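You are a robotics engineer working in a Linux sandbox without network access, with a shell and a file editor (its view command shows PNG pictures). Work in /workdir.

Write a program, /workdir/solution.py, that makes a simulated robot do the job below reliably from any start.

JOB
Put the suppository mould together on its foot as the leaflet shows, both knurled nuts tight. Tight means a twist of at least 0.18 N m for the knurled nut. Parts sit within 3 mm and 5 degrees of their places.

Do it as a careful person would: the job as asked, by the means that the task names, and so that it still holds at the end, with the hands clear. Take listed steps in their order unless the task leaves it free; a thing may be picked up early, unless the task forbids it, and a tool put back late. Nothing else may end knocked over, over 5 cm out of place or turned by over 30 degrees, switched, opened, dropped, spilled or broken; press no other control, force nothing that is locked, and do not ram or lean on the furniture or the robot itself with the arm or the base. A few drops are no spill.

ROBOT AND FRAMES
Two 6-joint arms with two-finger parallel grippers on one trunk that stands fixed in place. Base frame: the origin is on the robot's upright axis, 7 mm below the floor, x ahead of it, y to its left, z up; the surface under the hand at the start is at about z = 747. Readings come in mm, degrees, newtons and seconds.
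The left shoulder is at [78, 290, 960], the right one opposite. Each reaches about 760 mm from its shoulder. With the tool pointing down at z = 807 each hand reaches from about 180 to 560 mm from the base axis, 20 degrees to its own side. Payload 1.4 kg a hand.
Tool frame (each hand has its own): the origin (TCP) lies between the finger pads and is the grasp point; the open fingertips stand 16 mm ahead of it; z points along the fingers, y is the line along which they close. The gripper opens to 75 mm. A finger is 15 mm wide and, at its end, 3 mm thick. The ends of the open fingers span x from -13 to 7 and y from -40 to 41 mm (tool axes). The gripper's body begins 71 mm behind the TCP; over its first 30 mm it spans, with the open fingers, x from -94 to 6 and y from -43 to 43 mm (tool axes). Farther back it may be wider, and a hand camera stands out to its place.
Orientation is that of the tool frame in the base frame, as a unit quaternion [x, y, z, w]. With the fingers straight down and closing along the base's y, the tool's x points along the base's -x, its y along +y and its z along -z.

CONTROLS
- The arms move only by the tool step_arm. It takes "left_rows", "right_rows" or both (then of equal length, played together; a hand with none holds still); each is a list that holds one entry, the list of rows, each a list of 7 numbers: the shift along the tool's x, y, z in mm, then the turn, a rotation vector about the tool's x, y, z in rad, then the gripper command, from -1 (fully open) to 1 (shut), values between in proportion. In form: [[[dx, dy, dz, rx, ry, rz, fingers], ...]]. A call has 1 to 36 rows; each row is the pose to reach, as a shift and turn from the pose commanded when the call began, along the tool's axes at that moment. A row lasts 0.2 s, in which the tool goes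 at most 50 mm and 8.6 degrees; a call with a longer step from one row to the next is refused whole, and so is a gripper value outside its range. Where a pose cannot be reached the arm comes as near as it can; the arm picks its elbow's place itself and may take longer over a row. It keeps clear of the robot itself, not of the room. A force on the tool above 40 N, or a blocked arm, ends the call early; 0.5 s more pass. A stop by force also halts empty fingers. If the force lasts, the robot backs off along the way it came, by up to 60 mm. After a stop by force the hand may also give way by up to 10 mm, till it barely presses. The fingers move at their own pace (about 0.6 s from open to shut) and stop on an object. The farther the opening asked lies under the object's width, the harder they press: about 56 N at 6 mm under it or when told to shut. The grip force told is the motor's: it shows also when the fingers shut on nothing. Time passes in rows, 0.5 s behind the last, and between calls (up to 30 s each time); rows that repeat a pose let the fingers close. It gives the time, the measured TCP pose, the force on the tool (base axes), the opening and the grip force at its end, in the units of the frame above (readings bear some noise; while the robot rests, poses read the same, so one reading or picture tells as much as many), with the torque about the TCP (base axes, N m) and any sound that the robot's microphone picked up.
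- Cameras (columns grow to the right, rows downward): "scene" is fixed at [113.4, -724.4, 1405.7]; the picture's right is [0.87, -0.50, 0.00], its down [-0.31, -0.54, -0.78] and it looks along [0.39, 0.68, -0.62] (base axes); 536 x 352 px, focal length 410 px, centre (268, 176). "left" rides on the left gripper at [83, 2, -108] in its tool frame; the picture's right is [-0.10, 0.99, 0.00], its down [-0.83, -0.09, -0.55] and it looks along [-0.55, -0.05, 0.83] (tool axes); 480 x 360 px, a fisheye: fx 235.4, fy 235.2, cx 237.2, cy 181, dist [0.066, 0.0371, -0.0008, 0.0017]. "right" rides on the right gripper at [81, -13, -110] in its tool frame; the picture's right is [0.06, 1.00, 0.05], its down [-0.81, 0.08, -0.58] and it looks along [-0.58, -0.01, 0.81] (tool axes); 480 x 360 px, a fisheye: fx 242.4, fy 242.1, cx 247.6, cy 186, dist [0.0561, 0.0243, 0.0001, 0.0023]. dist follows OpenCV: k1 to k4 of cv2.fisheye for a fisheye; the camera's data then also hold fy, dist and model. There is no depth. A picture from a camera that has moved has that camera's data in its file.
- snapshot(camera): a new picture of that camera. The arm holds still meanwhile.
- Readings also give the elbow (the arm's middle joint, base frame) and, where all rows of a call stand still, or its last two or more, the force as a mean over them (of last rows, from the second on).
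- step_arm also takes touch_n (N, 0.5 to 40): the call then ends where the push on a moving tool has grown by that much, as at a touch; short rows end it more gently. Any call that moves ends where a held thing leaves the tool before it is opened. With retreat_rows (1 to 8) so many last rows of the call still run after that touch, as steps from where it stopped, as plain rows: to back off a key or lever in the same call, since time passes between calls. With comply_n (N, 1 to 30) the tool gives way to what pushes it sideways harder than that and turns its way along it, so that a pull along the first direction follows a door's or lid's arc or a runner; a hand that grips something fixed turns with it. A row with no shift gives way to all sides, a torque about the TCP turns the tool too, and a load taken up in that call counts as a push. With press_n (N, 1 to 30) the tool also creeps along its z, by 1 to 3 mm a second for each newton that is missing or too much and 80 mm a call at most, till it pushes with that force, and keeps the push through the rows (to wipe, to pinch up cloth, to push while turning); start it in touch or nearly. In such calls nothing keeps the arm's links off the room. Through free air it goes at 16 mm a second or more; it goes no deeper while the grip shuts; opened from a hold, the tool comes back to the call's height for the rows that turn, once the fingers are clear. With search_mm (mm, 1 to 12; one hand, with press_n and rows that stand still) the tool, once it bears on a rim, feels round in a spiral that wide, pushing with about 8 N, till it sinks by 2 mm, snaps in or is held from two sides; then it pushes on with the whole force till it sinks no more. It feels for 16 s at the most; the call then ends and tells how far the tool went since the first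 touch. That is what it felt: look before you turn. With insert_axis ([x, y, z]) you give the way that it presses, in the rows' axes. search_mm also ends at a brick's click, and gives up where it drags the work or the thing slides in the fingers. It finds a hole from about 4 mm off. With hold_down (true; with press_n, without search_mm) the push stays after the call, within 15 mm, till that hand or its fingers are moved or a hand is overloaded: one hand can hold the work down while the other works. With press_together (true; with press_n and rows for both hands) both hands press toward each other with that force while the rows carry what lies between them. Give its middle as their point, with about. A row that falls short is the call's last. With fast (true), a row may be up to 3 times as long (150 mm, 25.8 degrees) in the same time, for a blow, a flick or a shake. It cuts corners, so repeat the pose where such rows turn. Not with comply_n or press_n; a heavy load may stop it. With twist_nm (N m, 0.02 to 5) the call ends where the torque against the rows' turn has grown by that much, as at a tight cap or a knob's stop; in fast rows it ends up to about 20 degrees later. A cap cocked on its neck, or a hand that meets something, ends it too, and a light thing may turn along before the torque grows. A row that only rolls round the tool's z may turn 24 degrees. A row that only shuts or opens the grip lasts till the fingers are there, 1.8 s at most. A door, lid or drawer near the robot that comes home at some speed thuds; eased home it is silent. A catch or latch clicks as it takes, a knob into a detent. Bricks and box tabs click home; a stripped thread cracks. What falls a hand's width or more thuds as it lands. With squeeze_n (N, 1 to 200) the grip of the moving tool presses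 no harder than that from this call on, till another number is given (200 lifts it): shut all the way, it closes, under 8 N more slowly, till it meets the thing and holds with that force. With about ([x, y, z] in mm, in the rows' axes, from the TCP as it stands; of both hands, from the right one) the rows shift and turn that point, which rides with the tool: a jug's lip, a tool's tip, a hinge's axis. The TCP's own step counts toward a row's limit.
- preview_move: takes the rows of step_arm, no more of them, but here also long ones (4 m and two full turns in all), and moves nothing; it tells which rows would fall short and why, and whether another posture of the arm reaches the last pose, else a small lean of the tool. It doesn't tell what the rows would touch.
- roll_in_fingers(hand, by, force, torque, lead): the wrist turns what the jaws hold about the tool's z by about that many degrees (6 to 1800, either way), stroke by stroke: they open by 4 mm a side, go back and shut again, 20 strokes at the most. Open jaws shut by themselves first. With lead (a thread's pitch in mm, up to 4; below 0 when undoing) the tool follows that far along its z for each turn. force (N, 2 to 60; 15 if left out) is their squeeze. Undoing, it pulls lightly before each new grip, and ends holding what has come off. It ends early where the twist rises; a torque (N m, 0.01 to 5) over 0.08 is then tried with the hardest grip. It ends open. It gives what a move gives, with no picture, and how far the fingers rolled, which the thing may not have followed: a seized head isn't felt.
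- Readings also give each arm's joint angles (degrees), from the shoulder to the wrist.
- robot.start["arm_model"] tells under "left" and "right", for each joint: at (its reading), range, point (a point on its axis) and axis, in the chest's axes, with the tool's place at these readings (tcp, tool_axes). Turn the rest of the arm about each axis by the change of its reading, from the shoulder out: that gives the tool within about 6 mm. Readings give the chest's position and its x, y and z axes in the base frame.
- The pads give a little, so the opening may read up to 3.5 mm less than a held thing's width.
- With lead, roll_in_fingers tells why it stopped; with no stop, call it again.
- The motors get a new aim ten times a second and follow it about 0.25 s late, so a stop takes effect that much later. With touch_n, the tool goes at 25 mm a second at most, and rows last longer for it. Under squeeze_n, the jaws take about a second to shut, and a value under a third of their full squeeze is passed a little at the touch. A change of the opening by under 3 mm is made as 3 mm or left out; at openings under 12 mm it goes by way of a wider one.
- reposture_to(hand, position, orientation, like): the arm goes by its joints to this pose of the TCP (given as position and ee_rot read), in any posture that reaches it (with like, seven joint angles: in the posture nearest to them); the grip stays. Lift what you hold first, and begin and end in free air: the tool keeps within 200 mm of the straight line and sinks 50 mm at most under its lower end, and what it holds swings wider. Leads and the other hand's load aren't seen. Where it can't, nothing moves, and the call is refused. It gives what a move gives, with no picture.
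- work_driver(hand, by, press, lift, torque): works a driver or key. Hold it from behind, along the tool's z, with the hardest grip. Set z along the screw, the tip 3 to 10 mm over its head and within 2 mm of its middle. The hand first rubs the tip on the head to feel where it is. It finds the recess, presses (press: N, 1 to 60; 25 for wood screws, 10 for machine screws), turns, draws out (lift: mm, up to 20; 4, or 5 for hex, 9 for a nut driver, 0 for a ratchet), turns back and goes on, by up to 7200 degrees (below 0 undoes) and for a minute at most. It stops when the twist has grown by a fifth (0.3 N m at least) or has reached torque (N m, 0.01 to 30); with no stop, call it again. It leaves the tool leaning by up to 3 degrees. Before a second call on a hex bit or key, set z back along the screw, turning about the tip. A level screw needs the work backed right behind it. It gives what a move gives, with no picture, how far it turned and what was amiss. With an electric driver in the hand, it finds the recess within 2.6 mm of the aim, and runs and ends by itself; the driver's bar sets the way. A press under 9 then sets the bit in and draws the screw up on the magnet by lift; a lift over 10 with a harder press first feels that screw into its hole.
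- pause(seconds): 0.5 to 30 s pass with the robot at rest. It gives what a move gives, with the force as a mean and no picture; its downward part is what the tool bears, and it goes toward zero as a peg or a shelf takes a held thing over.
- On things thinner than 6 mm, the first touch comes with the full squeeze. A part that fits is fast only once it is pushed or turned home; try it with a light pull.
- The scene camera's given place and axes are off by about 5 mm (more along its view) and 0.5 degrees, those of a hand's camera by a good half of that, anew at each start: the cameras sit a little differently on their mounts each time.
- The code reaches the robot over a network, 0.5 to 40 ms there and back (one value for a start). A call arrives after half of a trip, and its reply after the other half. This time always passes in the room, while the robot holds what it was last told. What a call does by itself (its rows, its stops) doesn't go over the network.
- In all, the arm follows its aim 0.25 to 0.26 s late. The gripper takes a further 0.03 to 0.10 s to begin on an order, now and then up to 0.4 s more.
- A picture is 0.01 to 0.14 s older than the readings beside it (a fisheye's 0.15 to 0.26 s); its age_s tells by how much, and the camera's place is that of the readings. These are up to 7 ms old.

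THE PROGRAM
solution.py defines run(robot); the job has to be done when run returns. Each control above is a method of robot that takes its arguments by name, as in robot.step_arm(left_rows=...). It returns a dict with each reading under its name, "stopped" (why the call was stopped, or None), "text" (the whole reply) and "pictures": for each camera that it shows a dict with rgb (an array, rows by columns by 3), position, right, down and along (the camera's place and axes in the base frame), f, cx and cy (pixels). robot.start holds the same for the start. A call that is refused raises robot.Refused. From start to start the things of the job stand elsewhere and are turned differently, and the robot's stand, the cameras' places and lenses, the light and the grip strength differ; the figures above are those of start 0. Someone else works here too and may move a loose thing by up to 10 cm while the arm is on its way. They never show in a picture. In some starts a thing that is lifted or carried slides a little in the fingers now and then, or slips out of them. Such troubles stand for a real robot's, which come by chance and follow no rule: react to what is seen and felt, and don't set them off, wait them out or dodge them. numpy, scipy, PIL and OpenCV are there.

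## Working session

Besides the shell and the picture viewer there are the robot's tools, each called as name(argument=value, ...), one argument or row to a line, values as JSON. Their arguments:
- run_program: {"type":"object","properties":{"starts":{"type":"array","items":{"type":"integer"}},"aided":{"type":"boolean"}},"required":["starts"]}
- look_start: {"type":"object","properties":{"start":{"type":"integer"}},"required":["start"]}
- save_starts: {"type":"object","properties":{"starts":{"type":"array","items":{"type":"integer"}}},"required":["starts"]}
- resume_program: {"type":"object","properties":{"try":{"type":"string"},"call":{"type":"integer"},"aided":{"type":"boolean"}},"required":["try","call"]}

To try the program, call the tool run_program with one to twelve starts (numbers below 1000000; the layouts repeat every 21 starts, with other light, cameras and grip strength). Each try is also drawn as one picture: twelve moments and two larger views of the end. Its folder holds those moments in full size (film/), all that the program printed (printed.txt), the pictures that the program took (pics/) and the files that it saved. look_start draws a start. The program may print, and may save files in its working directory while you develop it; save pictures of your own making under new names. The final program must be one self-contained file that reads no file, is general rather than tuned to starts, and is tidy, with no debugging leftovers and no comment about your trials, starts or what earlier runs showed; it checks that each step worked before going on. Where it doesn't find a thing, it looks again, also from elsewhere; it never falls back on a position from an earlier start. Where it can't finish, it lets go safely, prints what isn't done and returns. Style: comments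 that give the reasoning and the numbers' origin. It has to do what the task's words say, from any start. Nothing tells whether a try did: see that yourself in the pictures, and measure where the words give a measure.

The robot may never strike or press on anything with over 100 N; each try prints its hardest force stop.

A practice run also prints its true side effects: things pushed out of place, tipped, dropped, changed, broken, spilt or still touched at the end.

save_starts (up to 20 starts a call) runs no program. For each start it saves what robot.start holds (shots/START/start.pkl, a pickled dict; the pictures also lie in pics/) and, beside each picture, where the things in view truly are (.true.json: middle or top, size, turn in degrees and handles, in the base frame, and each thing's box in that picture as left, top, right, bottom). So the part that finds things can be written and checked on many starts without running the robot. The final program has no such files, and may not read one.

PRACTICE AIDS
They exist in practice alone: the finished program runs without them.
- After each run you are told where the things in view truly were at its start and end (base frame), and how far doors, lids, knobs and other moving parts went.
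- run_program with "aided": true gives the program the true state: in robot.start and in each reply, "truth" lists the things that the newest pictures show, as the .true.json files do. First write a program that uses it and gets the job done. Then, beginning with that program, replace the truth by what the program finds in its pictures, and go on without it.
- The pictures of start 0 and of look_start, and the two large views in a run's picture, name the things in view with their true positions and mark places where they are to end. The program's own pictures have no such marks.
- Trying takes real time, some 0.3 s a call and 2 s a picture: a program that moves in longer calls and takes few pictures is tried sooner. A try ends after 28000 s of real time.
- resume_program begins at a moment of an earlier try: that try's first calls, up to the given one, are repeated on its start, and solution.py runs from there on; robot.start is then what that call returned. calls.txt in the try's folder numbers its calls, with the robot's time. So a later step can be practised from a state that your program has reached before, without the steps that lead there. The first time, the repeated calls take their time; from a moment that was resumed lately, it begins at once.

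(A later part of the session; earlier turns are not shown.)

```bash
cd /workdir && cat src/f_world.py
```

```text
# ----------------------------------------------------------------------------------------------
# What is where: one Kalman filter over the parts' poses and the errors in the arms' readings
# ----------------------------------------------------------------------------------------------

# An arm's hidden errors (degrees, mm): mean and spread over many bundle adjustments of its pictures.
ARM_ERRORS = {"zero": ([0] * 6, [.4, .7, .6, 2.0, 1.6, 2.0]),          # the joints' zero points
              "stand": ([0, 0, 0, 0, -.5, 0], [8, 3, 3, .3, .5, .3]),  # shift and turn of the shoulder
              "mount": ([0] * 6, [2.8, 2.8, 2.8, .3, .3, .3]),         # shift and turn of the camera
              "drift": ([0] * 6, [.18, .1, .1, .15, .15, .15])}        # backlash and flex; they change as the arm moves
MIDPLANE = shift([0, .5, 0])            # the fingers meet half a millimetre beside the TCP


class Part:
    """One thing of the kit. Its pose T is relative to its holder: "table", a hand or the foot; None if lost."""

    def __init__(self, kind, slot):
        self.kind, self.name, self.slot = kind, kind.name, slot
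        self.holder, self.T, self.grip = None, np.eye(4), None


class World:
    def __init__(self, arms):
        self.arms = arms
        self.x, self.spread = np.zeros(0), np.zeros(0)
        self.scale_slot, self.table_slot = self.reserve([1.0], [.04]), self.reserve([741.0], [7.0])
        self.arm_slots = {hand: {name: self.reserve(*e) for name, e in ARM_ERRORS.items()} for hand in SIDE}
        self.parts = [Part(kind, self.reserve([0] * 6, [0] * 6)) for kind in KINDS.values() for _ in range(kind.count)]
        self.P = np.diag(self.spread ** 2)
        self.foot = self.parts[0]
        self.state = arms.state()
        self.mounts = {}
        for hand in SIDE:
            picture = arms.robot.start["pictures"][hand]
            axes = Rotation.from_matrix(np.c_[picture["right"], picture["down"], picture["along"]]).as_matrix()
            self.mounts[hand] = inv(reading(arms.robot.start, hand) @ MIDPLANE) @ pose(axes, picture["position"])

    def reserve(self, mean, spread):
        self.x, self.spread = np.r_[self.x, mean], np.r_[self.spread, spread]
        return np.arange(len(self.x) - len(mean), len(self.x))

    def named(self, name):
        return [part for part in self.parts if part.name == name]

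    @property
    def scale(self):
        return self.x[self.scale_slot[0]]

    @property
    def table(self):
        return self.x[self.table_slot[0]]

    # ---- frames ------------------------------------------------------------------------------

    def error(self, hand, name):
        return self.x[self.arm_slots[hand][name]]

    def stand(self, hand):
        e = self.error(hand, "stand")
        return shift(e[:3]) @ turned_about(rot(np.radians(e[3:])), SHOULDER[hand])

    def joint_error(self, hand):
        return self.error(hand, "zero") + self.error(hand, "drift")

    def tool(self, hand, q=None):
        """Where the tool truly is, now or at the joint readings q."""
        q = self.state[hand].q if q is None else q
        return self.stand(hand) @ forward(hand, q + self.joint_error(hand)) @ MIDPLANE

    def posture(self, hand, T):
        """The joint readings at which the tool truly is at T; None beyond the arm's length."""
        q = joints(hand, inv(self.stand(hand)) @ T @ inv(MIDPLANE))
        return None if q is None else q - self.joint_error(hand)

    def camera(self, hand):
        e = self.error(hand, "mount")
        return self.tool(hand) @ nudged(self.mounts[hand], np.r_[e[:3], np.radians(e[3:])])

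    def frame(self, holder):
        if isinstance(holder, Part):
            return self.frame(holder.holder) @ nudged(holder.T, self.x[holder.slot])
        return shift(self.table * Z) if holder == "table" else self.tool(holder)

    def hull(self, part, T=None):
        return apply(self.frame(part) if T is None else T, part.kind.hull * self.scale)

    def middle(self, part):
        return apply(self.frame(part), part.kind.middle * self.scale)

    def mould(self):
        return [part for part in self.parts if self.foot in (part, part.holder)]

    def distance(self, part, points):
        return part.kind.shape.distance(apply(inv(self.frame(part)), points) / self.scale) * self.scale

    def slots_of(self, holder):
        if isinstance(holder, Part):
            return np.r_[holder.slot, self.slots_of(holder.holder)]
        return self.table_slot if holder == "table" else np.concatenate(list(self.arm_slots[holder].values()))

    def sensitivity(self, frame, holder):
        """How frame(holder) shifts and turns with each entry of the state."""
        T, J = frame(holder), np.zeros((6, len(self.x)))
        for i in self.slots_of(holder):
            self.x[i] += 1e-4
            J[:, i] = gap(frame(holder), T) / 1e-4
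            self.x[i] -= 1e-4
        return J

    # ---- changes -----------------------------------------------------------------------------

    def follow(self, state):
        """Takes over the arms' readings. What is known of the drift fades over some 15 degrees of motion."""
        for hand in SIDE:
            moved, slot = norm(state[hand].q - self.state[hand].q), self.arm_slots[hand]["drift"]
            kept = np.exp(-moved / 15 - .1 * min(moved, 1))
            self.x[slot] *= kept
            self.P[slot] *= kept
            self.P[:, slot] *= kept
            self.P[slot, slot] += (1 - kept ** 2) * self.spread[slot] ** 2
        self.state = state

    def put(self, part, holder, T, mm, degrees, pivot=None):
        """Notes that a part is now held by holder at about T (base frame)."""
        part.holder, part.T, self.x[part.slot] = holder, inv(self.frame(holder)) @ T, 0
        self.P[part.slot], self.P[:, part.slot] = 0, 0
        self.doubt(part, mm, degrees, pivot)

    def doubt(self, part, mm, degrees, pivot=None):
        """Notes that a part may have shifted and turned so much, along and about its holder's axes."""
        pivot = apply(part.T, part.kind.middle) if pivot is None else pivot
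        spread = np.diag(np.r_[np.broadcast_to(mm, 3), np.radians(np.broadcast_to(degrees, 3))])
        spread[:3, 3:] = np.cross(spread[3:, 3:], part.T[:3, 3] - pivot).T
        self.P[np.ix_(part.slot, part.slot)] += spread @ spread.T

    def lay(self, part, T, mm, degrees):
        """Notes that a part lies on the table at about T, in the nearest of the ways in which it can lie."""
        kind = part.kind
        way = kind.ways[kind.way(T)]
        level = 2 if abs(way[2, 2]) < .9 else 0
        R = rz(heading(T[:3, level]) - heading(way[:3, level])) @ way[:3, :3]
        origin = apply(T, kind.middle * self.scale) - R @ kind.middle * self.scale
        self.put(part, "table", pose(R, [*origin[:2], self.table + way[2, 3] * self.scale]),
                 [mm, mm, .15], [.05, .05, degrees if kind.period(way) > 1 else 0])

    def unsettle(self, part, mm, degrees):
        """Notes that a part may have slid so far on whatever it lies on."""
        self.doubt(part, [mm, mm, 0], [0, 0, degrees if part.kind.period(part.T) > 1 else 0])

    # ---- looking -----------------------------------------------------------------------------

    def others(self, part):
        return [(p.kind.shape, self.frame(p)) for p in self.parts if p.holder and p is not part]

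    def relative(self, view, holder):
        """How a frame as seen from the view's camera, and the scale, change with each entry of the state."""
        G = np.vstack([self.sensitivity(self.frame, holder) - view.sensitivity, np.eye(len(self.x))[self.scale_slot]])
        G[:3] -= np.cross(view.sensitivity[3:].T, self.frame(holder)[:3, 3] - view.eye).T
        return G

    def absorb(self, fit):
        PG = self.P @ fit.G.T
        gain = PG @ np.linalg.inv(np.eye(7) + fit.information @ fit.G @ PG)
        self.x += gain @ fit.pull
        self.P -= gain @ fit.information @ PG.T
        self.P = (self.P + self.P.T) / 2
        self.fold()

    def fold(self):
        for part in self.parts:
            part.T, self.x[part.slot] = nudged(part.T, self.x[part.slot]), 0

    def examine(self, view, part, reach=25):
        """The fit of a part where it is believed to be, with a verdict from 0 to 1 on whether it is there."""
        view.camera = self.camera(view.hand)
        others, G = self.others(part), self.relative(view, part)
        fit = view.fit(part.kind.shape, self.frame(part), self.scale, G @ self.P @ G.T, others, reach)
        if fit:
            likeness = view.likeness(part.kind, fit.T, fit.scale, others)
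            fit.G, fit.verdict = G, fit.support * ramp(likeness, .1, .6) * ramp(fit.surprise, 12, 6)
        return fit

    def view(self, hand, picture):
        view = View(picture, hand, self.state)
        self.stage(view)
        for h, arm in self.state.items():
            hulls = finger_hulls(arm.opening) + HAND_BODY + (HAND_CAMERA if h != hand else [])
            view.cover([apply(self.tool(h), hull) for hull in hulls], 3)
        return view

    def stage(self, view):
        self.follow(view.state)
        view.camera, view.sensitivity = self.camera(view.hand), self.sensitivity(self.camera, view.hand)

    def measure_mount(self, hand, picture):
        """The open fingers are in every picture, and they tell how the camera sits on its bracket."""
        view = View(picture, hand, self.state)
        self.stage(view)
        G = self.relative(view, hand)
        G[6] = 0                # the fingers do not share the kit's scale
        fit = view.fit(FingerOutline(self.state[hand].opening), self.tool(hand), 1.0, G @ self.P @ G.T)
        fit.G = G
        if fit.support > .5:
            self.absorb(fit)
        return fit.support > .5

    def track(self, view):
        """Refines all that the view shows. view.seen gets the parts found in their places, view.missed
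        those that should have been. The clearest fits go first and narrow the search for the rest."""
        self.stage(view)
        view.seen, fits = {}, {}
        for needed in (.88, .72):
            for part in self.parts:
                if part.holder and part not in view.seen:
                    fit = fits[part] = self.examine(view, part)
                    if fit and fit.verdict > needed - .15 * (part.holder in SIDE) and (fit.share > .3 or fit.size > 40):
                        self.absorb(fit)
                        view.seen[part] = fit
        view.camera = self.camera(view.hand)
        view.missed = [part for part, fit in fits.items() if fit and part not in view.seen and fit.share > .5]
        view.fits = fits  #DEV

    def vacated(self, view, part):
        """Whether the view shows plain mat where the part was."""
        points = apply(self.frame(part), next(iter(part.kind.probes.values())) * self.scale)
        return np.mean(np.prod(view.colour("mat", points), 0)) > .5

    def sightings(self, view, part):
        """The good fits of a lost part anywhere on the table, away from the parts that are known."""
        self.stage(view)
        kind, found = part.kind, []
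        step = 3 if kind.round else 5
        spots = np.mgrid[130:830:step, -760:620:step, 0:1].reshape(3, -1).T + self.table * Z
        spots = spots[norm(spots - view.eye) < 600]
        for other in self.parts:
            if other.holder and other.holder not in SIDE:
                near = np.flatnonzero(abs(spots[:, 1] - self.frame(other)[1, 3]) < other.kind.radius + 15)
                spots = np.delete(spots, near[self.distance(other, spots[near] + 8 * Z) < 5], 0)
        for way in kind.ways:
            for T in view.candidates(kind, way, spots, self.scale):
                self.lay(part, T, 100, 20)
                fit = self.examine(view, part, reach=8)
                part.holder = None
                if fit and fit.verdict > .75 and (fit.share > .7 or fit.share > .4 and fit.size > 50):
                    fit.view, fit.camera = view, view.camera
                    fit.merit = fit.size * (fit.verdict - .7) * (1.5 if way is kind.ways[0] else 1)
                    found.append(fit)
        return found

    def discover(self, views, parts):
        """Looks for lost parts in these views; the clearest sighting of each counts."""
        for name in KINDS:
            lost = [part for part in parts if part.name == name and not part.holder]
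            found = [fit for view in views for fit in self.sightings(view, lost[0])] if lost else []
            while lost and found:
                best = max(found, key=lambda fit: fit.merit)
                middle = apply(best.T, KINDS[name].middle)
                found = [fit for fit in found if norm(apply(fit.T, KINDS[name].middle) - middle) > 22]
                part = min(lost, key=lambda p: norm(p.T[:2, 3] - best.T[:2, 3]))
                self.stage(best.view)
                self.lay(part, best.T, 100, 20)
                fit = self.examine(best.view, part, reach=8)
                if fit and fit.verdict > .72:
                    self.absorb(fit)
                    best.view.seen[part] = fit
                    lost.remove(part)
                else:
                    part.holder = None

    def calibrate(self, views):
        """The first estimate. The readings are degrees off, too far for the filter to begin from, so the
        large parts are found in each view by itself, and the arms' errors are adjusted till the views agree."""
        seen = []
        for part in self.parts[:4]:
            fits = [max(found, key=lambda fit: fit.merit) for view in views if (found := self.sightings(view, part))]
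            groups = [[f for f in fits if norm(f.T[:3, 3] - fit.T[:3, 3]) < 70] for fit in fits]
            group = max(groups, key=lambda g: sum(fit.merit for fit in g), default=[])
            seen += [(part, fit) for fit in sorted(group, key=lambda fit: fit.merit)]
        for part, fit in seen:
            self.lay(part, fit.T, 100, 20)
        free = np.flatnonzero(np.diag(self.P))
        drift = np.concatenate([slots["drift"] for slots in self.arm_slots.values()])
        prior, mean = np.linalg.inv(self.P[np.ix_(free, free)]), self.x[free]
        for tolerance in (3000, 1000, 300, 100, 30, 20):
            H, b = prior.copy(), prior @ (mean - self.x[free])
            for part, fit in seen:
                self.stage(fit.view)
                T, G = fit.view.camera @ inv(fit.camera) @ fit.T, self.relative(fit.view, part)
                if T[:3, 0] @ self.frame(part)[:3, 0] < 0:
                    T = T @ pose(rz(180))
                error = np.r_[gap(T, self.frame(part)), fit.scale - self.scale]
                turn = block_diag(*[fit.view.camera[:3, :3] @ fit.camera[:3, :3].T] * 2, 1)
                W = turn @ fit.information @ turn.T
                W = np.linalg.solve(np.eye(7) + W @ (G[:, drift] * self.spread[drift] ** 2) @ G[:, drift].T, W)
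                W /= 1 + error @ W @ error / tolerance
                G[:, drift] = 0
                H += G[:, free].T @ W @ G[:, free]
                b += G[:, free].T @ W @ error
            self.x[free] += np.linalg.solve(H, b)
        # The same pictures go through the filter next, so most of the certainty is given back.
        self.P[np.ix_(free, free)] = np.linalg.inv(prior + (H - prior) / 20)
        self.fold()
```

```bash
cd /workdir && cat src/g_arms.py src/h_space.py src/i_mover.py
```

```text
# ----------------------------------------------------------------------------------------------
# Driving the arms, in joint angles as the motors read them
# ----------------------------------------------------------------------------------------------

# A few degrees inside the joints' ranges, and short of a straight elbow.
LOWEST, HIGHEST = np.array([-100, -20, 30, -84, 12, -113]), np.array([100, 112, 158, 84, 168, 113])
STIFFNESS = np.array([80, 80, 80, 10, 10, 10])      # N m/rad, from the force readings against the lag
FRICTION = np.array([.3, 1, .5, .55, .5, .5])       # degrees that a command may differ before the joint follows


class Mishap(Exception):
    """A step did not go as planned. The job looks again and goes on from what it finds."""


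def leeway(q):
    return -np.inf if q is None else np.minimum(q - LOWEST, HIGHEST - q).min()


def lead(hand, q, force):
    """How far the command has to lie beyond the joints for the tool to exert this force."""
    T = forward(hand, q)
    metres_per_rad = np.degrees([forward(hand, q + d)[:3, 3] - T[:3, 3] for d in np.eye(6) / 1000])
    return np.degrees(metres_per_rad @ force / STIFFNESS)


def shaken(a, b, size=2.0, rows=6, fade=18):
    """From a to b in so many rows, with a shake that then fades out. Friction alone would leave the
    tool up to a centimetre off its command; after this it is within about half a millimetre."""
    i = np.arange(rows + fade + 1)
    swing = size * ramp(i, rows + fade, rows) * np.cos(2 * np.pi * i / 3)
    return b + np.outer(ramp(i, rows, 0), a - b) + np.outer(swing, FRICTION * [1, 1, -1, 1, 1, 1])


def eased(a, b):
    """A move between two postures that starts and ends gently."""
    t = np.linspace(0, 1, 4 + int(norm(b - a) / 4))[1:]
    return a + np.outer(t * t * (3 - 2 * t), b - a)


class Arms:
    """Rows count from the pose last commanded, which no reading tells, so it is kept here as aim."""

    def __init__(self, robot):
        self.robot, self.reply = robot, robot.start
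        self.aim = {hand: self.q(hand) for hand in SIDE}
        self.aim_known = {hand: False for hand in SIDE}
        self.opening = {hand: FULLY_OPEN for hand in SIDE}

    def q(self, hand):
        return joints(hand, reading(self.reply, hand))

    def state(self):
        return {hand: SimpleNamespace(q=self.q(hand), opening=self.reply[hand + "_opening"]) for hand in SIDE}

    def steps(self, hand, a, b):
        """The way from a to b in steps that step_arm takes (50 mm, 8.6 degrees)."""
        d = gap(forward(hand, b), forward(hand, a))
        if norm(d[:3]) < 48 and norm(d[3:]) < np.radians(8.3) and abs(b - a).max() < 9:
            return [b]
        return self.steps(hand, a, (a + b) / 2) + self.steps(hand, (a + b) / 2, b)

    def play(self, hand, path, **options):
        """Commands these postures one after the other. Gives the reason if the robot stops early."""
        path = np.vstack([self.aim[hand], np.clip(path, LOWEST - 3.5, HIGHEST + 3.5)])
        path = [q for a, b in zip(path, path[1:]) for q in self.steps(hand, a, b)]
        fingers = float(1 - 2 * self.opening[hand] / FULLY_OPEN)
        for first in range(0, len(path), 36):
            chunk, back = path[first:first + 36], inv(forward(hand, self.aim[hand]))
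            rows = [gap(back @ forward(hand, q), np.eye(4)).tolist() + [fingers] for q in chunk]
            self.reply = self.robot.step_arm(**{hand + "_rows": [rows]}, **options)
            if self.arrived(hand, chunk[-1]):
                continue
            return self.reply["stopped"]
        return None

    def arrived(self, hand, q):
        """After a stop the robot's command is about where the tool stands."""
        if self.reply["stopped"]:
            q, self.aim_known[hand] = self.q(hand), False
        self.aim[hand] = q
        return not self.reply["stopped"]

    def reposture(self, hand, q):
        """The one absolute move, which also makes the aim known."""
        T, mirror = forward(hand, q), -SIDE[hand]
        like = [mirror * q[0], q[1], 0, q[2], q[3], 90 + mirror * (q[4] - 90), mirror * q[5]]
        self.reply = self.robot.reposture_to(hand=hand, position=T[:3, 3].tolist(), like=[float(a) for a in like],
                                             orientation=Rotation.from_matrix(T[:3, :3]).as_quat().tolist())
        self.aim_known[hand] = self.arrived(hand, q)


# ----------------------------------------------------------------------------------------------
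# Room to move in
# ----------------------------------------------------------------------------------------------

CELL = 10
PLATFORM = (172, 435, 895)      # front, sides and top of the robot's own platform
HAND_POINTS = np.vstack(HAND_BODY + HAND_CAMERA)


class Space:
    """Whatever is not of the kit (leaflet, bottle, boxes) is mapped without being recognised: a point
    is free if some view looks through it onto the mat or a known part, and so is all above it."""

    def __init__(self, world):
        self.world = world
        self.cells = np.moveaxis(np.mgrid[0:1000:CELL, -900:900:CELL, 0:400:CELL], 0, -1).astype(float)
        # What has not been seen counts as tall, but not near the shoulders, where the hands start.
        reach = np.min([norm(self.cells[:, :, 0, :2] - shoulder[:2]) for shoulder in SHOULDER.values()], 0)
        self.heights = np.where(reach < 400, 45.0, 240.0)
        self.field = None

    def carve(self, views):
        world = self.world
        for view in views:
            free = cv2.medianBlur((view.colours["mat"] > .5).astype(np.uint8), 5)
            for part in world.parts:
                hull = world.hull(part) if part.holder == "table" else None
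                if hull is not None and (unit(hull - view.eye) @ view.camera[:3, 2] > .1).all():
                    outline = cv2.convexHull(np.round(view.project(hull)).astype(np.int32))
                    cv2.fillConvexPoly(free, outline, 1)
                    cv2.polylines(free, [outline], True, 1, 7)
            free = cv2.erode(free * view.clear, np.ones((3, 3)))
            for height in (130, 80, 45, 20, 0):
                seen = sample(free, view.project(self.cells[:, :, 0] + (world.table + height) * Z)) > .5
                self.heights[seen] = np.minimum(self.heights[seen], height)
        x, y, z = np.moveaxis(self.cells, -1, 0)
        taken = (z < self.heights[..., None]) | (x < PLATFORM[0]) & (abs(y) < PLATFORM[1]) & (z + world.table < PLATFORM[2])
        self.field = (ndimage.distance_transform_edt(~taken) - .5) * CELL

    def fixed(self, points):
        """The distance of each point from what is not of the kit."""
        cells = (points - self.cells[0, 0, 0] - self.world.table * Z) / CELL
        return ndimage.map_coordinates(self.field, cells.T, order=1, mode="nearest")

    def room(self, points, ignore=(), enough=30.0):
        """The least distance of the points from everything but the table and the ignored parts."""
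        world = self.world
        least = min(enough, self.fixed(points).min())
        points = points[points[:, 2] < world.table + 100 + least]
        for part in world.parts:
            if part.holder and part.holder not in SIDE and part not in ignore and least > 0:
                origin = (part if part.holder == "table" else world.foot).T[:2, 3]
                radius = (part if part.holder == "table" else world.foot).kind.radius
                near = points[norm(points[:, :2] - origin) < radius * world.scale + least]
                if len(near):
                    least = min(least, world.distance(part, near).min())
        return least

    def hand_room(self, T, opening, touched=(), gone=()):
        """The room round a hand. Its fingers may be at the table and at the touched parts."""
        body = apply(T, HAND_POINTS)
        least = self.room(body, gone, min(20.0, body[:, 2].min() - self.world.table))
        return self.room(apply(T, finger_points(round(opening))), [*touched, *gone], least)

    def strain(self, hand, T, opening, touched=(), gone=(), rise=45):
        """How awkward it is to come down to T from so much higher: 0 if easy, infinite if impossible."""
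        margin = leeway(self.world.posture(hand, T))
        if margin > 0:
            margin = min(margin, leeway(self.world.posture(hand, shift(rise * Z) @ T)) + 2)
        room = self.hand_room(T, opening, touched, gone) if margin > 0 else 0
        return ramp(margin, 15, 0) + 2 * ramp(room, 14, 2) ** 2 if room > 2 else np.inf


# ----------------------------------------------------------------------------------------------
# Moving and looking, in true poses
# ----------------------------------------------------------------------------------------------

PARKED = {hand: np.array([35 * side, 4, 100, 74, 90, 0]) for hand, side in SIDE.items()}
DROOP = np.array([0, .25, .1, 0, 0, 0])     # where an empty arm comes to rest beyond its command
# Where each camera looks at the bench from: the wrist's bearing (inward) and distance, the hand's
# turn, the TCP's height and the tool's lean. They keep short of the tall things at the back.
LOOKOUTS = [(10, 300, 0, 930, 10), (50, 340, 0, 930, 10), (45, 450, -90, 950, 8), (15, 450, -90, 950, 8),
            (-15, 420, -80, 975, 0), (-35, 420, 80, 975, 8), (-5, 450, 90, 950, 0), (25, 450, 90, 950, 8)]


def lookout(hand, bearing, distance, turn, height, lean):
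    inward = -SIDE[hand]
    R = rz(inward * (bearing + turn)) @ ry(lean) @ DOWN
    wrist = SHOULDER[hand] * [1, 1, 0] + rz(inward * bearing) @ [distance, 0, height + WRIST_TO_TCP[2]]
    return joints(hand, pose(R, wrist + R @ WRIST_TO_TCP))


class Mover:
    def __init__(self, robot):
        self.robot, self.arms = robot, Arms(robot)
        self.world = World(self.arms)
        self.space = Space(self.world)
        self.trim = {hand: np.zeros(6) for hand in SIDE}

    def load(self, hand):
        return next((part for part in self.world.parts if part.holder == hand), None)

    # ---- moving ------------------------------------------------------------------------------

    def move(self, hand, path, force=0 * Z, **options):
        """Takes the joints along path while the tool bears its load and exerts force. The last posture
        is repeated, as the next picture will be a quarter of a second old."""
        if self.load(hand):
            force = force + WEIGHTS[self.load(hand).name] * self.world.scale ** 3 * Z
        path = [q + lead(hand, q, force) + self.trim[hand] - DROOP for q in path]
        self.command(hand, path + 2 * path[-1:], **options)

    def command(self, hand, path, **options):
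        stopped = self.arms.play(hand, path, **options)
        self.world.follow(self.arms.state())
        if stopped:
            raise Mishap(f"the {hand} arm stopped: {stopped}")

    def posture(self, hand, T):
        q = self.world.posture(hand, T)
        if leeway(q) < -3:
            raise Mishap(f"the {hand} arm does not reach")
        return q

    def straight(self, hand, T, step=5.0):
        """The postures along a straight line to T, each led by the friction of the joints that move."""
        start = self.world.tool(hand)
        d = gap(T, start)
        rows = 2 + int(max(norm(d[:3]) / step, np.degrees(norm(d[3:])) / 4))
        path = np.array([self.posture(hand, nudged(start, d * t)) for t in np.linspace(0, 1, rows + 1)])
        return path[1:] + .8 * FRICTION * np.tanh(np.diff(path, axis=0) * rows / .15)

    def glide(self, hand, T, step=5.0, force=0 * Z):
        self.move(hand, self.straight(hand, T, step), force)

    def settle(self, hand, T, within=1.0, tries=4, size=2.0):
        """Brings the tool to T in free air, shaking out the friction and trimming off what remains."""
        for _ in range(tries):
            self.move(hand, shaken(self.arms.q(hand), self.posture(hand, T), size))
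            d, lag = gap(T, self.world.tool(hand)), self.posture(hand, T) - self.arms.q(hand)
            note("  settle", d[:3], np.degrees(d[3:]), "lag", lag)  #DEV
            if norm(d * [1, 1, .5, 40, 40, 60]) < within:
                return
            self.trim[hand] += lag * (.4 + .6 * ramp(abs(lag), .15, .4))

    def fingers(self, hand, opening, squeeze=None):
        self.arms.opening[hand] = opening
        options = {"squeeze_n": squeeze} if squeeze else {}
        self.command(hand, [self.arms.aim[hand]] * (9 if squeeze else 4), **options)
        return self.world.state[hand].opening

    def outline(self, hand):
        """Points of the hand and its load, in the tool frame."""
        part = self.load(hand)
        fingers = [finger_points(round(o)) for o in (self.arms.opening[hand], self.world.state[hand].opening)]
        return np.vstack([HAND_POINTS, *fingers] + ([apply(part.T, part.kind.hull * self.world.scale)] if part else []))

    def route(self, hand, a, b):
        """Postures to pass between a and b: none if the way is free, else higher ones, else nearer ones."""
        world, points = self.world, self.outline(hand)

        def height(q):
            return apply(world.tool(hand, q), points)[:, 2].min() - world.table

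        def room(q):
            return self.space.room(apply(world.tool(hand, q), points), enough=min(25.0, height(q)))

        def raised(q, level):
            while height(q) < level and q[1] > LOWEST[1]:
                q = np.minimum(q + [0, -1, 0, 1, 0, 0], HIGHEST)
            return q

        def drawn_in(q):
            return np.r_[q[0], PARKED[hand][1:5], q[5]]

        routes = [[a, b]] + [[a, raised(a, level), raised(b, level), b] for level in (60, 110, 160)]
        routes.append(routes[-1][:2] + [drawn_in(a), drawn_in(b)] + routes[-1][2:])
        wanted, rooms = min(22.0, room(a), room(b)) - 1, []
        for stops in routes:
            rooms.append(min(room(q) for u, v in zip(stops, stops[1:]) for q in np.linspace(u, v, 2 + int(norm(v - u) / 2))))
            if rooms[-1] > wanted:
                return stops
        if max(rooms) < min(4.0, wanted):
            raise Mishap(f"no free way for the {hand} arm")
        return routes[np.argmax(rooms)]

    def travel(self, hand, q, opening=None):
        """Goes through free air to a posture. The other arm makes room first."""
        other = "left" if hand == "right" else "right"
        if q is not PARKED[hand] and abs(self.arms.q(other) - PARKED[other]).max() > 8:
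            self.travel(other, PARKED[other])
        if not self.arms.aim_known[hand]:
            self.arms.reposture(hand, self.arms.aim[hand])
        if opening is not None:
            self.arms.opening[hand] = opening
        self.trim[hand] = np.zeros(6)
        stops = self.route(hand, self.arms.q(hand), q)
        self.move(hand, np.vstack([eased(u, v) for u, v in zip(stops, stops[1:])]))

    # ---- looking -----------------------------------------------------------------------------

    def picture(self, hand):
        return self.robot.snapshot(camera=hand)["pictures"][hand]

    def look(self, hand):
        world = self.world
        view = world.view(hand, self.picture(hand))
        keep(self, view)  #DEV
        world.track(view)
        record(self, view)  #DEV
        for part in view.missed:
            if part.holder == "table" and world.vacated(view, part):
                part.holder = None
        return view

    def survey(self):
        """Looks at the whole bench with both hands, which also calibrates the arms."""
        world, views = self.world, []
        for hand in SIDE:
            world.measure_mount(hand, self.robot.start["pictures"][hand])
        for hand in SIDE:
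            self.arms.reposture(hand, PARKED[hand])
        for hand in SIDE:
            for place in LOOKOUTS:
                self.move(hand, eased(self.arms.q(hand), lookout(hand, *place)))
                if self.arms.opening[hand]:
                    world.measure_mount(hand, self.picture(hand))
                    self.fingers(hand, 0)
                views.append(world.view(hand, self.picture(hand)))
            self.move(hand, eased(self.arms.q(hand), PARKED[hand]))
        world.calibrate(views)
        for view in views:
            world.track(view)
        world.discover(views, world.parts)
        for view in views:
            world.track(view)
        self.space.carve(views)
        world.follow(self.arms.state())
```

```bash
cd /workdir && cat src/j_grips.py
```

```text
# ----------------------------------------------------------------------------------------------
# Planning: which hand takes a part how, where it changes grips, and how far things are drawn near
# ----------------------------------------------------------------------------------------------

PAD = np.array([2.0, 0.0, 11.0])        # the middle of the last centimetre of the pads, which does the holding
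FLOAT = 1.5                             # how far the fingertips stay above what a part lies on
# Per kind: the height of the point to hold, the widths along its y and x there (None: too wide),
# the height for the fingertips when it stands upright, and the squeeze.
HANDLES = {**{name: (0, (44, None), FLOAT, 200) for name in PLATES},
           "lid": (20, (11, 30), 12.5, 15),             # thin plastic, by its knob
           "nut": (23, (28.3, None), 17.0, 200),        # by the flange, above the head of the pin beside it
           "guide pin": (44.8, (15.8, None), FLOAT, 200)}
UPRIGHT_REACH = 450.0       # from a shoulder: the hand can point straight down there at any turn of the wrist
LEANING_REACH = 715.0
PULL = 40.0                 # the length of one pull, after which the thing is looked at again


@functools.cache
def grips(kind, way, scale):
    """The ways to take a part that lies in that way; T is the tool's pose in the part's frame. A lean gives
    reach: up to 41 degrees before the camera is at the table, 30 the other way before the body is."""
    height, widths, lowest, squeeze = HANDLES[kind.name]
    lying = pose(kind.ways[way][:3, :3], kind.ways[way][:3, 3] * scale)
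    turns = range(0, 360, 20 if kind.period(lying) == 1 else 90 if widths[1] else 180)
    skews = (0, -35, 35) if kind.name == "guide pin" and way == 0 else (0,)     # its head is about as long as wide
    found = []
    for turn, skew, lean in itertools.product(turns, skews, (0, 10, 20, 30, 36, 41, -15, -30)):
        R = rz(turn + skew) @ ry(-lean) @ DOWN
        p = apply(lying, height * scale * Z) - R @ PAD
        p[2] = (lowest * scale if lying[2, 2] > .9 else FLOAT) - (finger_points(0) @ R[2]).min()
        width = scale * widths[1 if widths[1] and turn % 180 else 0]
        found.append(SimpleNamespace(T=inv(lying) @ pose(R, p), lean=lean, skew=skew, width=width, squeeze=squeeze))
    return found


def reach(points, hands=SIDE):
    """The distance from the nearest of these shoulders."""
    return np.min([norm(np.asarray(points)[..., :2] - SHOULDER[hand][:2]) for hand in hands], 0)


def cheapest(plans):
    return min((plan for plan in plans if plan and plan.cost < np.inf), key=lambda plan: plan.cost, default=None)


def dragged(kind, T, point, way):
    """Where a thing on the mat ends up when a point of it is moved by way. In trial pulls its friction
    acted as if spread over 0.8 of its half-length."""
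    for _ in range(4):
        r = T[:3, :3] @ point * [1, 1, 0]
        turn = (r[0] * way[1] - r[1] * way[0]) / 4 / ((.8 * kind.hull[:, 0].max()) ** 2 + r @ r)
        T = shift(way / 4) @ turned_about(rz(np.degrees(turn)), T[:3, 3] + r) @ T
    return T


class Planner:
    def __init__(self, world, space):
        self.world, self.space = world, space

    def choices(self, kind, way):
        return itertools.product(SIDE, grips(kind, way, round(self.world.scale, 2)))

    def hold(self, part, T, hand, grip, touched=(), rise=45):
        """The plan to have the hand round a part that is at T, opened less wide where room is short."""
        for spare, doubt in ((18, 0), (9, 1)):
            cost = self.space.strain(hand, T @ grip.T, grip.width + spare, touched, [part], rise) + doubt
            if cost < np.inf:
                break
        cost += abs(grip.lean) / 60 + abs(grip.skew) / 12
        return SimpleNamespace(cost=cost, hand=hand, grip=grip, opening=grip.width + spare, T=T)

    def holds(self, part, T=None):
        if part.holder in SIDE:
            return [SimpleNamespace(cost=0, hand=part.holder, grip=SimpleNamespace(**{**vars(part.grip), "T": inv(part.T)}))]
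        T = self.world.frame(part) if T is None else T
        found = [self.hold(part, T, hand, grip) for hand, grip in self.choices(part.kind, part.kind.way(T))]
        return sorted((hold for hold in found if hold.cost < np.inf), key=lambda hold: hold.cost)

    def fittings(self, part, seat):
        """For each grip with which a part that lay in the usual way can be brought to its seat, the best plan for that."""
        world, found = self.world, []
        rise = max(35.0, STUD_TOP * world.scale + 25 - seat[2, 3])
        seats = [world.frame(world.foot) @ seat @ pose(rz(turn)) for turn in range(0, 360, 20 if part.kind.round else 180)]
        for hand, grip in self.choices(part.kind, 0):
            # A nut is turned by the wrist. A pin is held with its tip towards the camera, and as nearly
            # along the fingers as it can be picked up.
            if part.name == "nut" and grip.lean or part.name == "guide pin" and (grip.T[2, 0] > 0 or grip.lean > -30 or grip.skew):
                continue
            found.append(cheapest(self.hold(part, T, hand, grip, world.mould(), rise) for T in seats))
        return sorted(filter(None, found), key=lambda hold: hold.cost)

    def carry(self, part, T, puts):
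        """The best plan to take a part at T for one of these puts."""
        takes = [self.hold(part, T, put.hand, put.grip) for put in puts] if part.kind.way(T) == 0 else []
        return cheapest(SimpleNamespace(cost=take.cost + put.cost, take=take, put=put) for take, put in zip(takes, puts))

    def relay(self, part, fittings, keep_off=()):
        """The plan to put a part down in a free place from which one of the fittings can be done, or
        failing that in one within easy reach."""
        world, kind = self.world, part.kind
        takes = self.holds(part)
        takes = [take for hand in SIDE for take in [t for t in takes if t.hand == hand][:5]]
        if not takes:
            return None
        spots = np.mgrid[220:560:20, -700:700:20, 0:1].reshape(3, -1).T + world.table * Z
        crowd = np.vstack([world.hull(p)[::3] for p in world.parts if p.holder and p is not part] + list(keep_off))
        free = np.minimum(norm(spots[:, None, :2] - crowd[:, :2]).min(1), self.space.fixed(spots))
        unease = sum(abs(reach(spots, {plan.hand for plan in plans}) - 380) / 100 for plans in (takes, fittings or takes))
        unease += 2 * ramp(free, 80, 25) + norm(spots - world.middle(part)) / 1000 + 100 * (free < 25)
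        best = None
        for tried in range(40):
            spot = spots[unease.argmin()]
            unease[norm(spots - spot) < 35] = np.inf
            for way, turn in itertools.product({0, kind.way(part.T)}, range(0, 360, 30)):
                T = pose(rz(turn), spot) @ pose(kind.ways[way][:3, :3], kind.ways[way][:3, 3] * world.scale)
                T = shift(-T[:3, :3] @ kind.middle * [1, 1, 0]) @ T
                hull = world.hull(part, T)
                room = min([self.space.room(hull, [part])] + [norm(hull[:, None, :2] - off[:, :2]).min() for off in keep_off])
                puts = [self.hold(part, T, take.hand, take.grip) for take in takes] if room > 14 else []
                plan = cheapest(SimpleNamespace(cost=take.cost + put.cost, take=take, put=put) for take, put in zip(takes, puts))
                if plan:
                    onward = self.carry(part, T, fittings[:8])
                    plan.cost += 2 * ramp(room, 30, 14) + (onward.cost if onward else 10 * bool(fittings) + tried / 10)
                    best = cheapest([best, plan])
            if best and best.cost < takes[0].cost + 1 + tried / 5:
                break
        return best

    def hindrance(self, part):
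        """A loose neighbour that leaves the fingers no room at a part."""
        for other in self.world.parts:
            if other.holder == "table" and other.name in HANDLES and other is not part:
                other.holder = None
                freed = self.holds(part)
                other.holder = "table"
                if freed and self.holds(other):
                    return other
        return None

    # ---- dragging ----------------------------------------------------------------------------

    def pulls(self, part, T):
        """The points by which a thing can be moved, each with a way: the foot by a stud in any direction,
        a plate by pushing square on a long side."""
        scale = self.world.scale
        if part is self.world.foot:
            return [(scale * np.array([x, 0, 40]), PULL * rz(turn)[:, 0]) for x in (-STUD_X, STUD_X) for turn in range(0, 360, 30)]
        return [(scale * np.array([x, 22 * side, PLATES[part.name]]), -PULL * side * T[:3, 1])
                for x in (-75, -40, 0, 40, 75) for side in (-1, 1)]

    def grapple(self, part, point, way):
        """The best plan for one pull: the stud deep between the fingers, or the shut fingertips behind the plate."""
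        world, plans = self.world, []
        at = apply(world.frame(part), point)
        for hand, lean, turn in itertools.product(SIDE, (0, 15, 28, 36, 42, 47, 52), (0, -15, 15, -30, 30, -50, 50, -85, 85)):
            if reach(at, [hand]) > LEANING_REACH:
                continue
            outward = rz(heading(at - SHOULDER[hand]))
            if part is world.foot:
                R, opening, run_up = outward @ rz(turn) @ ry(-lean) @ DOWN, 26, 0
                T = pose(R, at + 4 * R[:, 0])
            else:
                R, opening, run_up = outward @ ry(-lean) @ DOWN @ rz(turn), 0, 3
                T = pose(R, at - R @ FINGERTIP - 6 * Z - run_up * unit(way))
                while run_up < 40 and world.distance(part, apply(T, finger_points(0))).min() < 2.5:
                    T, run_up = shift(-unit(way)) @ T, run_up + 1
            cost = self.space.strain(hand, T, opening, [part]) + lean / 60 + run_up / 20
            if cost < np.inf and run_up < 40:
                cost += self.space.strain(hand, shift(way + run_up * unit(way)) @ T, opening, gone=[part])
                plans.append(SimpleNamespace(cost=cost, hand=hand, T=inv(world.frame(part)) @ T, opening=opening,
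                                             point=point, way=way, run_up=run_up))
        return cheapest(plans)

    def shortfall(self, part, T):
        """By about how many mm a thing at T is too far away to be worked on."""
        if part is self.world.foot:
            return np.maximum(reach(apply(T, np.outer([-1, 0, 1], STUD_X * self.world.scale * X))) - UPRIGHT_REACH, 0) @ [1, .3, 1]
        tools = [(hand, T @ grip.T) for hand, grip in self.choices(part.kind, 0) if grip.lean in (0, 30)]
        return max(0, min(reach(apply(U, -WRIST_TO_TCP), [hand]) - WRIST * U[:2, 2] @ unit(U[:2, 3] - SHOULDER[hand][:2])
                          for hand, U in tools) - UPRIGHT_REACH - WRIST_TO_TCP[0])

    def drag(self, part):
        """A* search for the pulls that bring a thing within reach. Gives the first pull, with the loose
        parts that have to be moved out of the way and the ground that all the pulls will sweep."""
        world = self.world
        others = [p for p in world.parts if p.holder == "table" and p is not part]
        hulls = [world.hull(p) for p in others]
        crowd, firsts = np.vstack(hulls), np.cumsum([0] + [len(hull) for hull in hulls[:-1]])
        half = part.kind.hull.max(0)[:2] * world.scale
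        movable = functools.cache(lambda p: p.name in HANDLES and bool(self.holds(p)))

        def gaps(T):
            return np.minimum.reduceat(norm(np.maximum(abs(apply(inv(T), crowd)[:, :2]) - half, 0)), firsts)

        start, count, done = world.frame(part), itertools.count(), set()
        least, least_fixed = np.minimum(gaps(start) - 1, 14), min(self.space.fixed(world.hull(part)).min() - 1, 14)
        queue = [(0, next(count), 0, [start], None, frozenset())]
        while queue and len(done) < 2500:
            _, _, cost, poses, first, cleared = heapq.heappop(queue)
            T = poses[-1]
            key = (*np.round(T[:2, 3] / 12), round(heading(T[:3, 0]) / 7))
            if key in done:
                continue
            done.add(key)
            if first and self.shortfall(part, T) == 0 and (part is world.foot or self.holds(part, T)):
                first.cleared, first.swept = cleared, np.vstack([world.hull(part, U)[::3] for U in poses])
                return first
            for point, way in self.pulls(part, T):
                U = dragged(part.kind, T, point, way)
                hit = {p for p, near in zip(others, gaps(U) < least) if near} - cleared
                if reach(apply(T, point)) > LEANING_REACH or not all(map(movable, hit)):
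                    continue
                pull = first or self.grapple(part, point, way)
                if pull and self.space.fixed(world.hull(part, U)).min() > least_fixed:
                    total = cost + 1 + len(hit) + (0 if first else pull.cost / 5)
                    ahead = self.shortfall(part, U) / (1.2 * PULL) + (part is world.foot) * ramp(angle(inv(start) @ U), 25, 45)
                    heapq.heappush(queue, (total + ahead, next(count), total, poses + [U], pull, cleared | hit))
        return None
```

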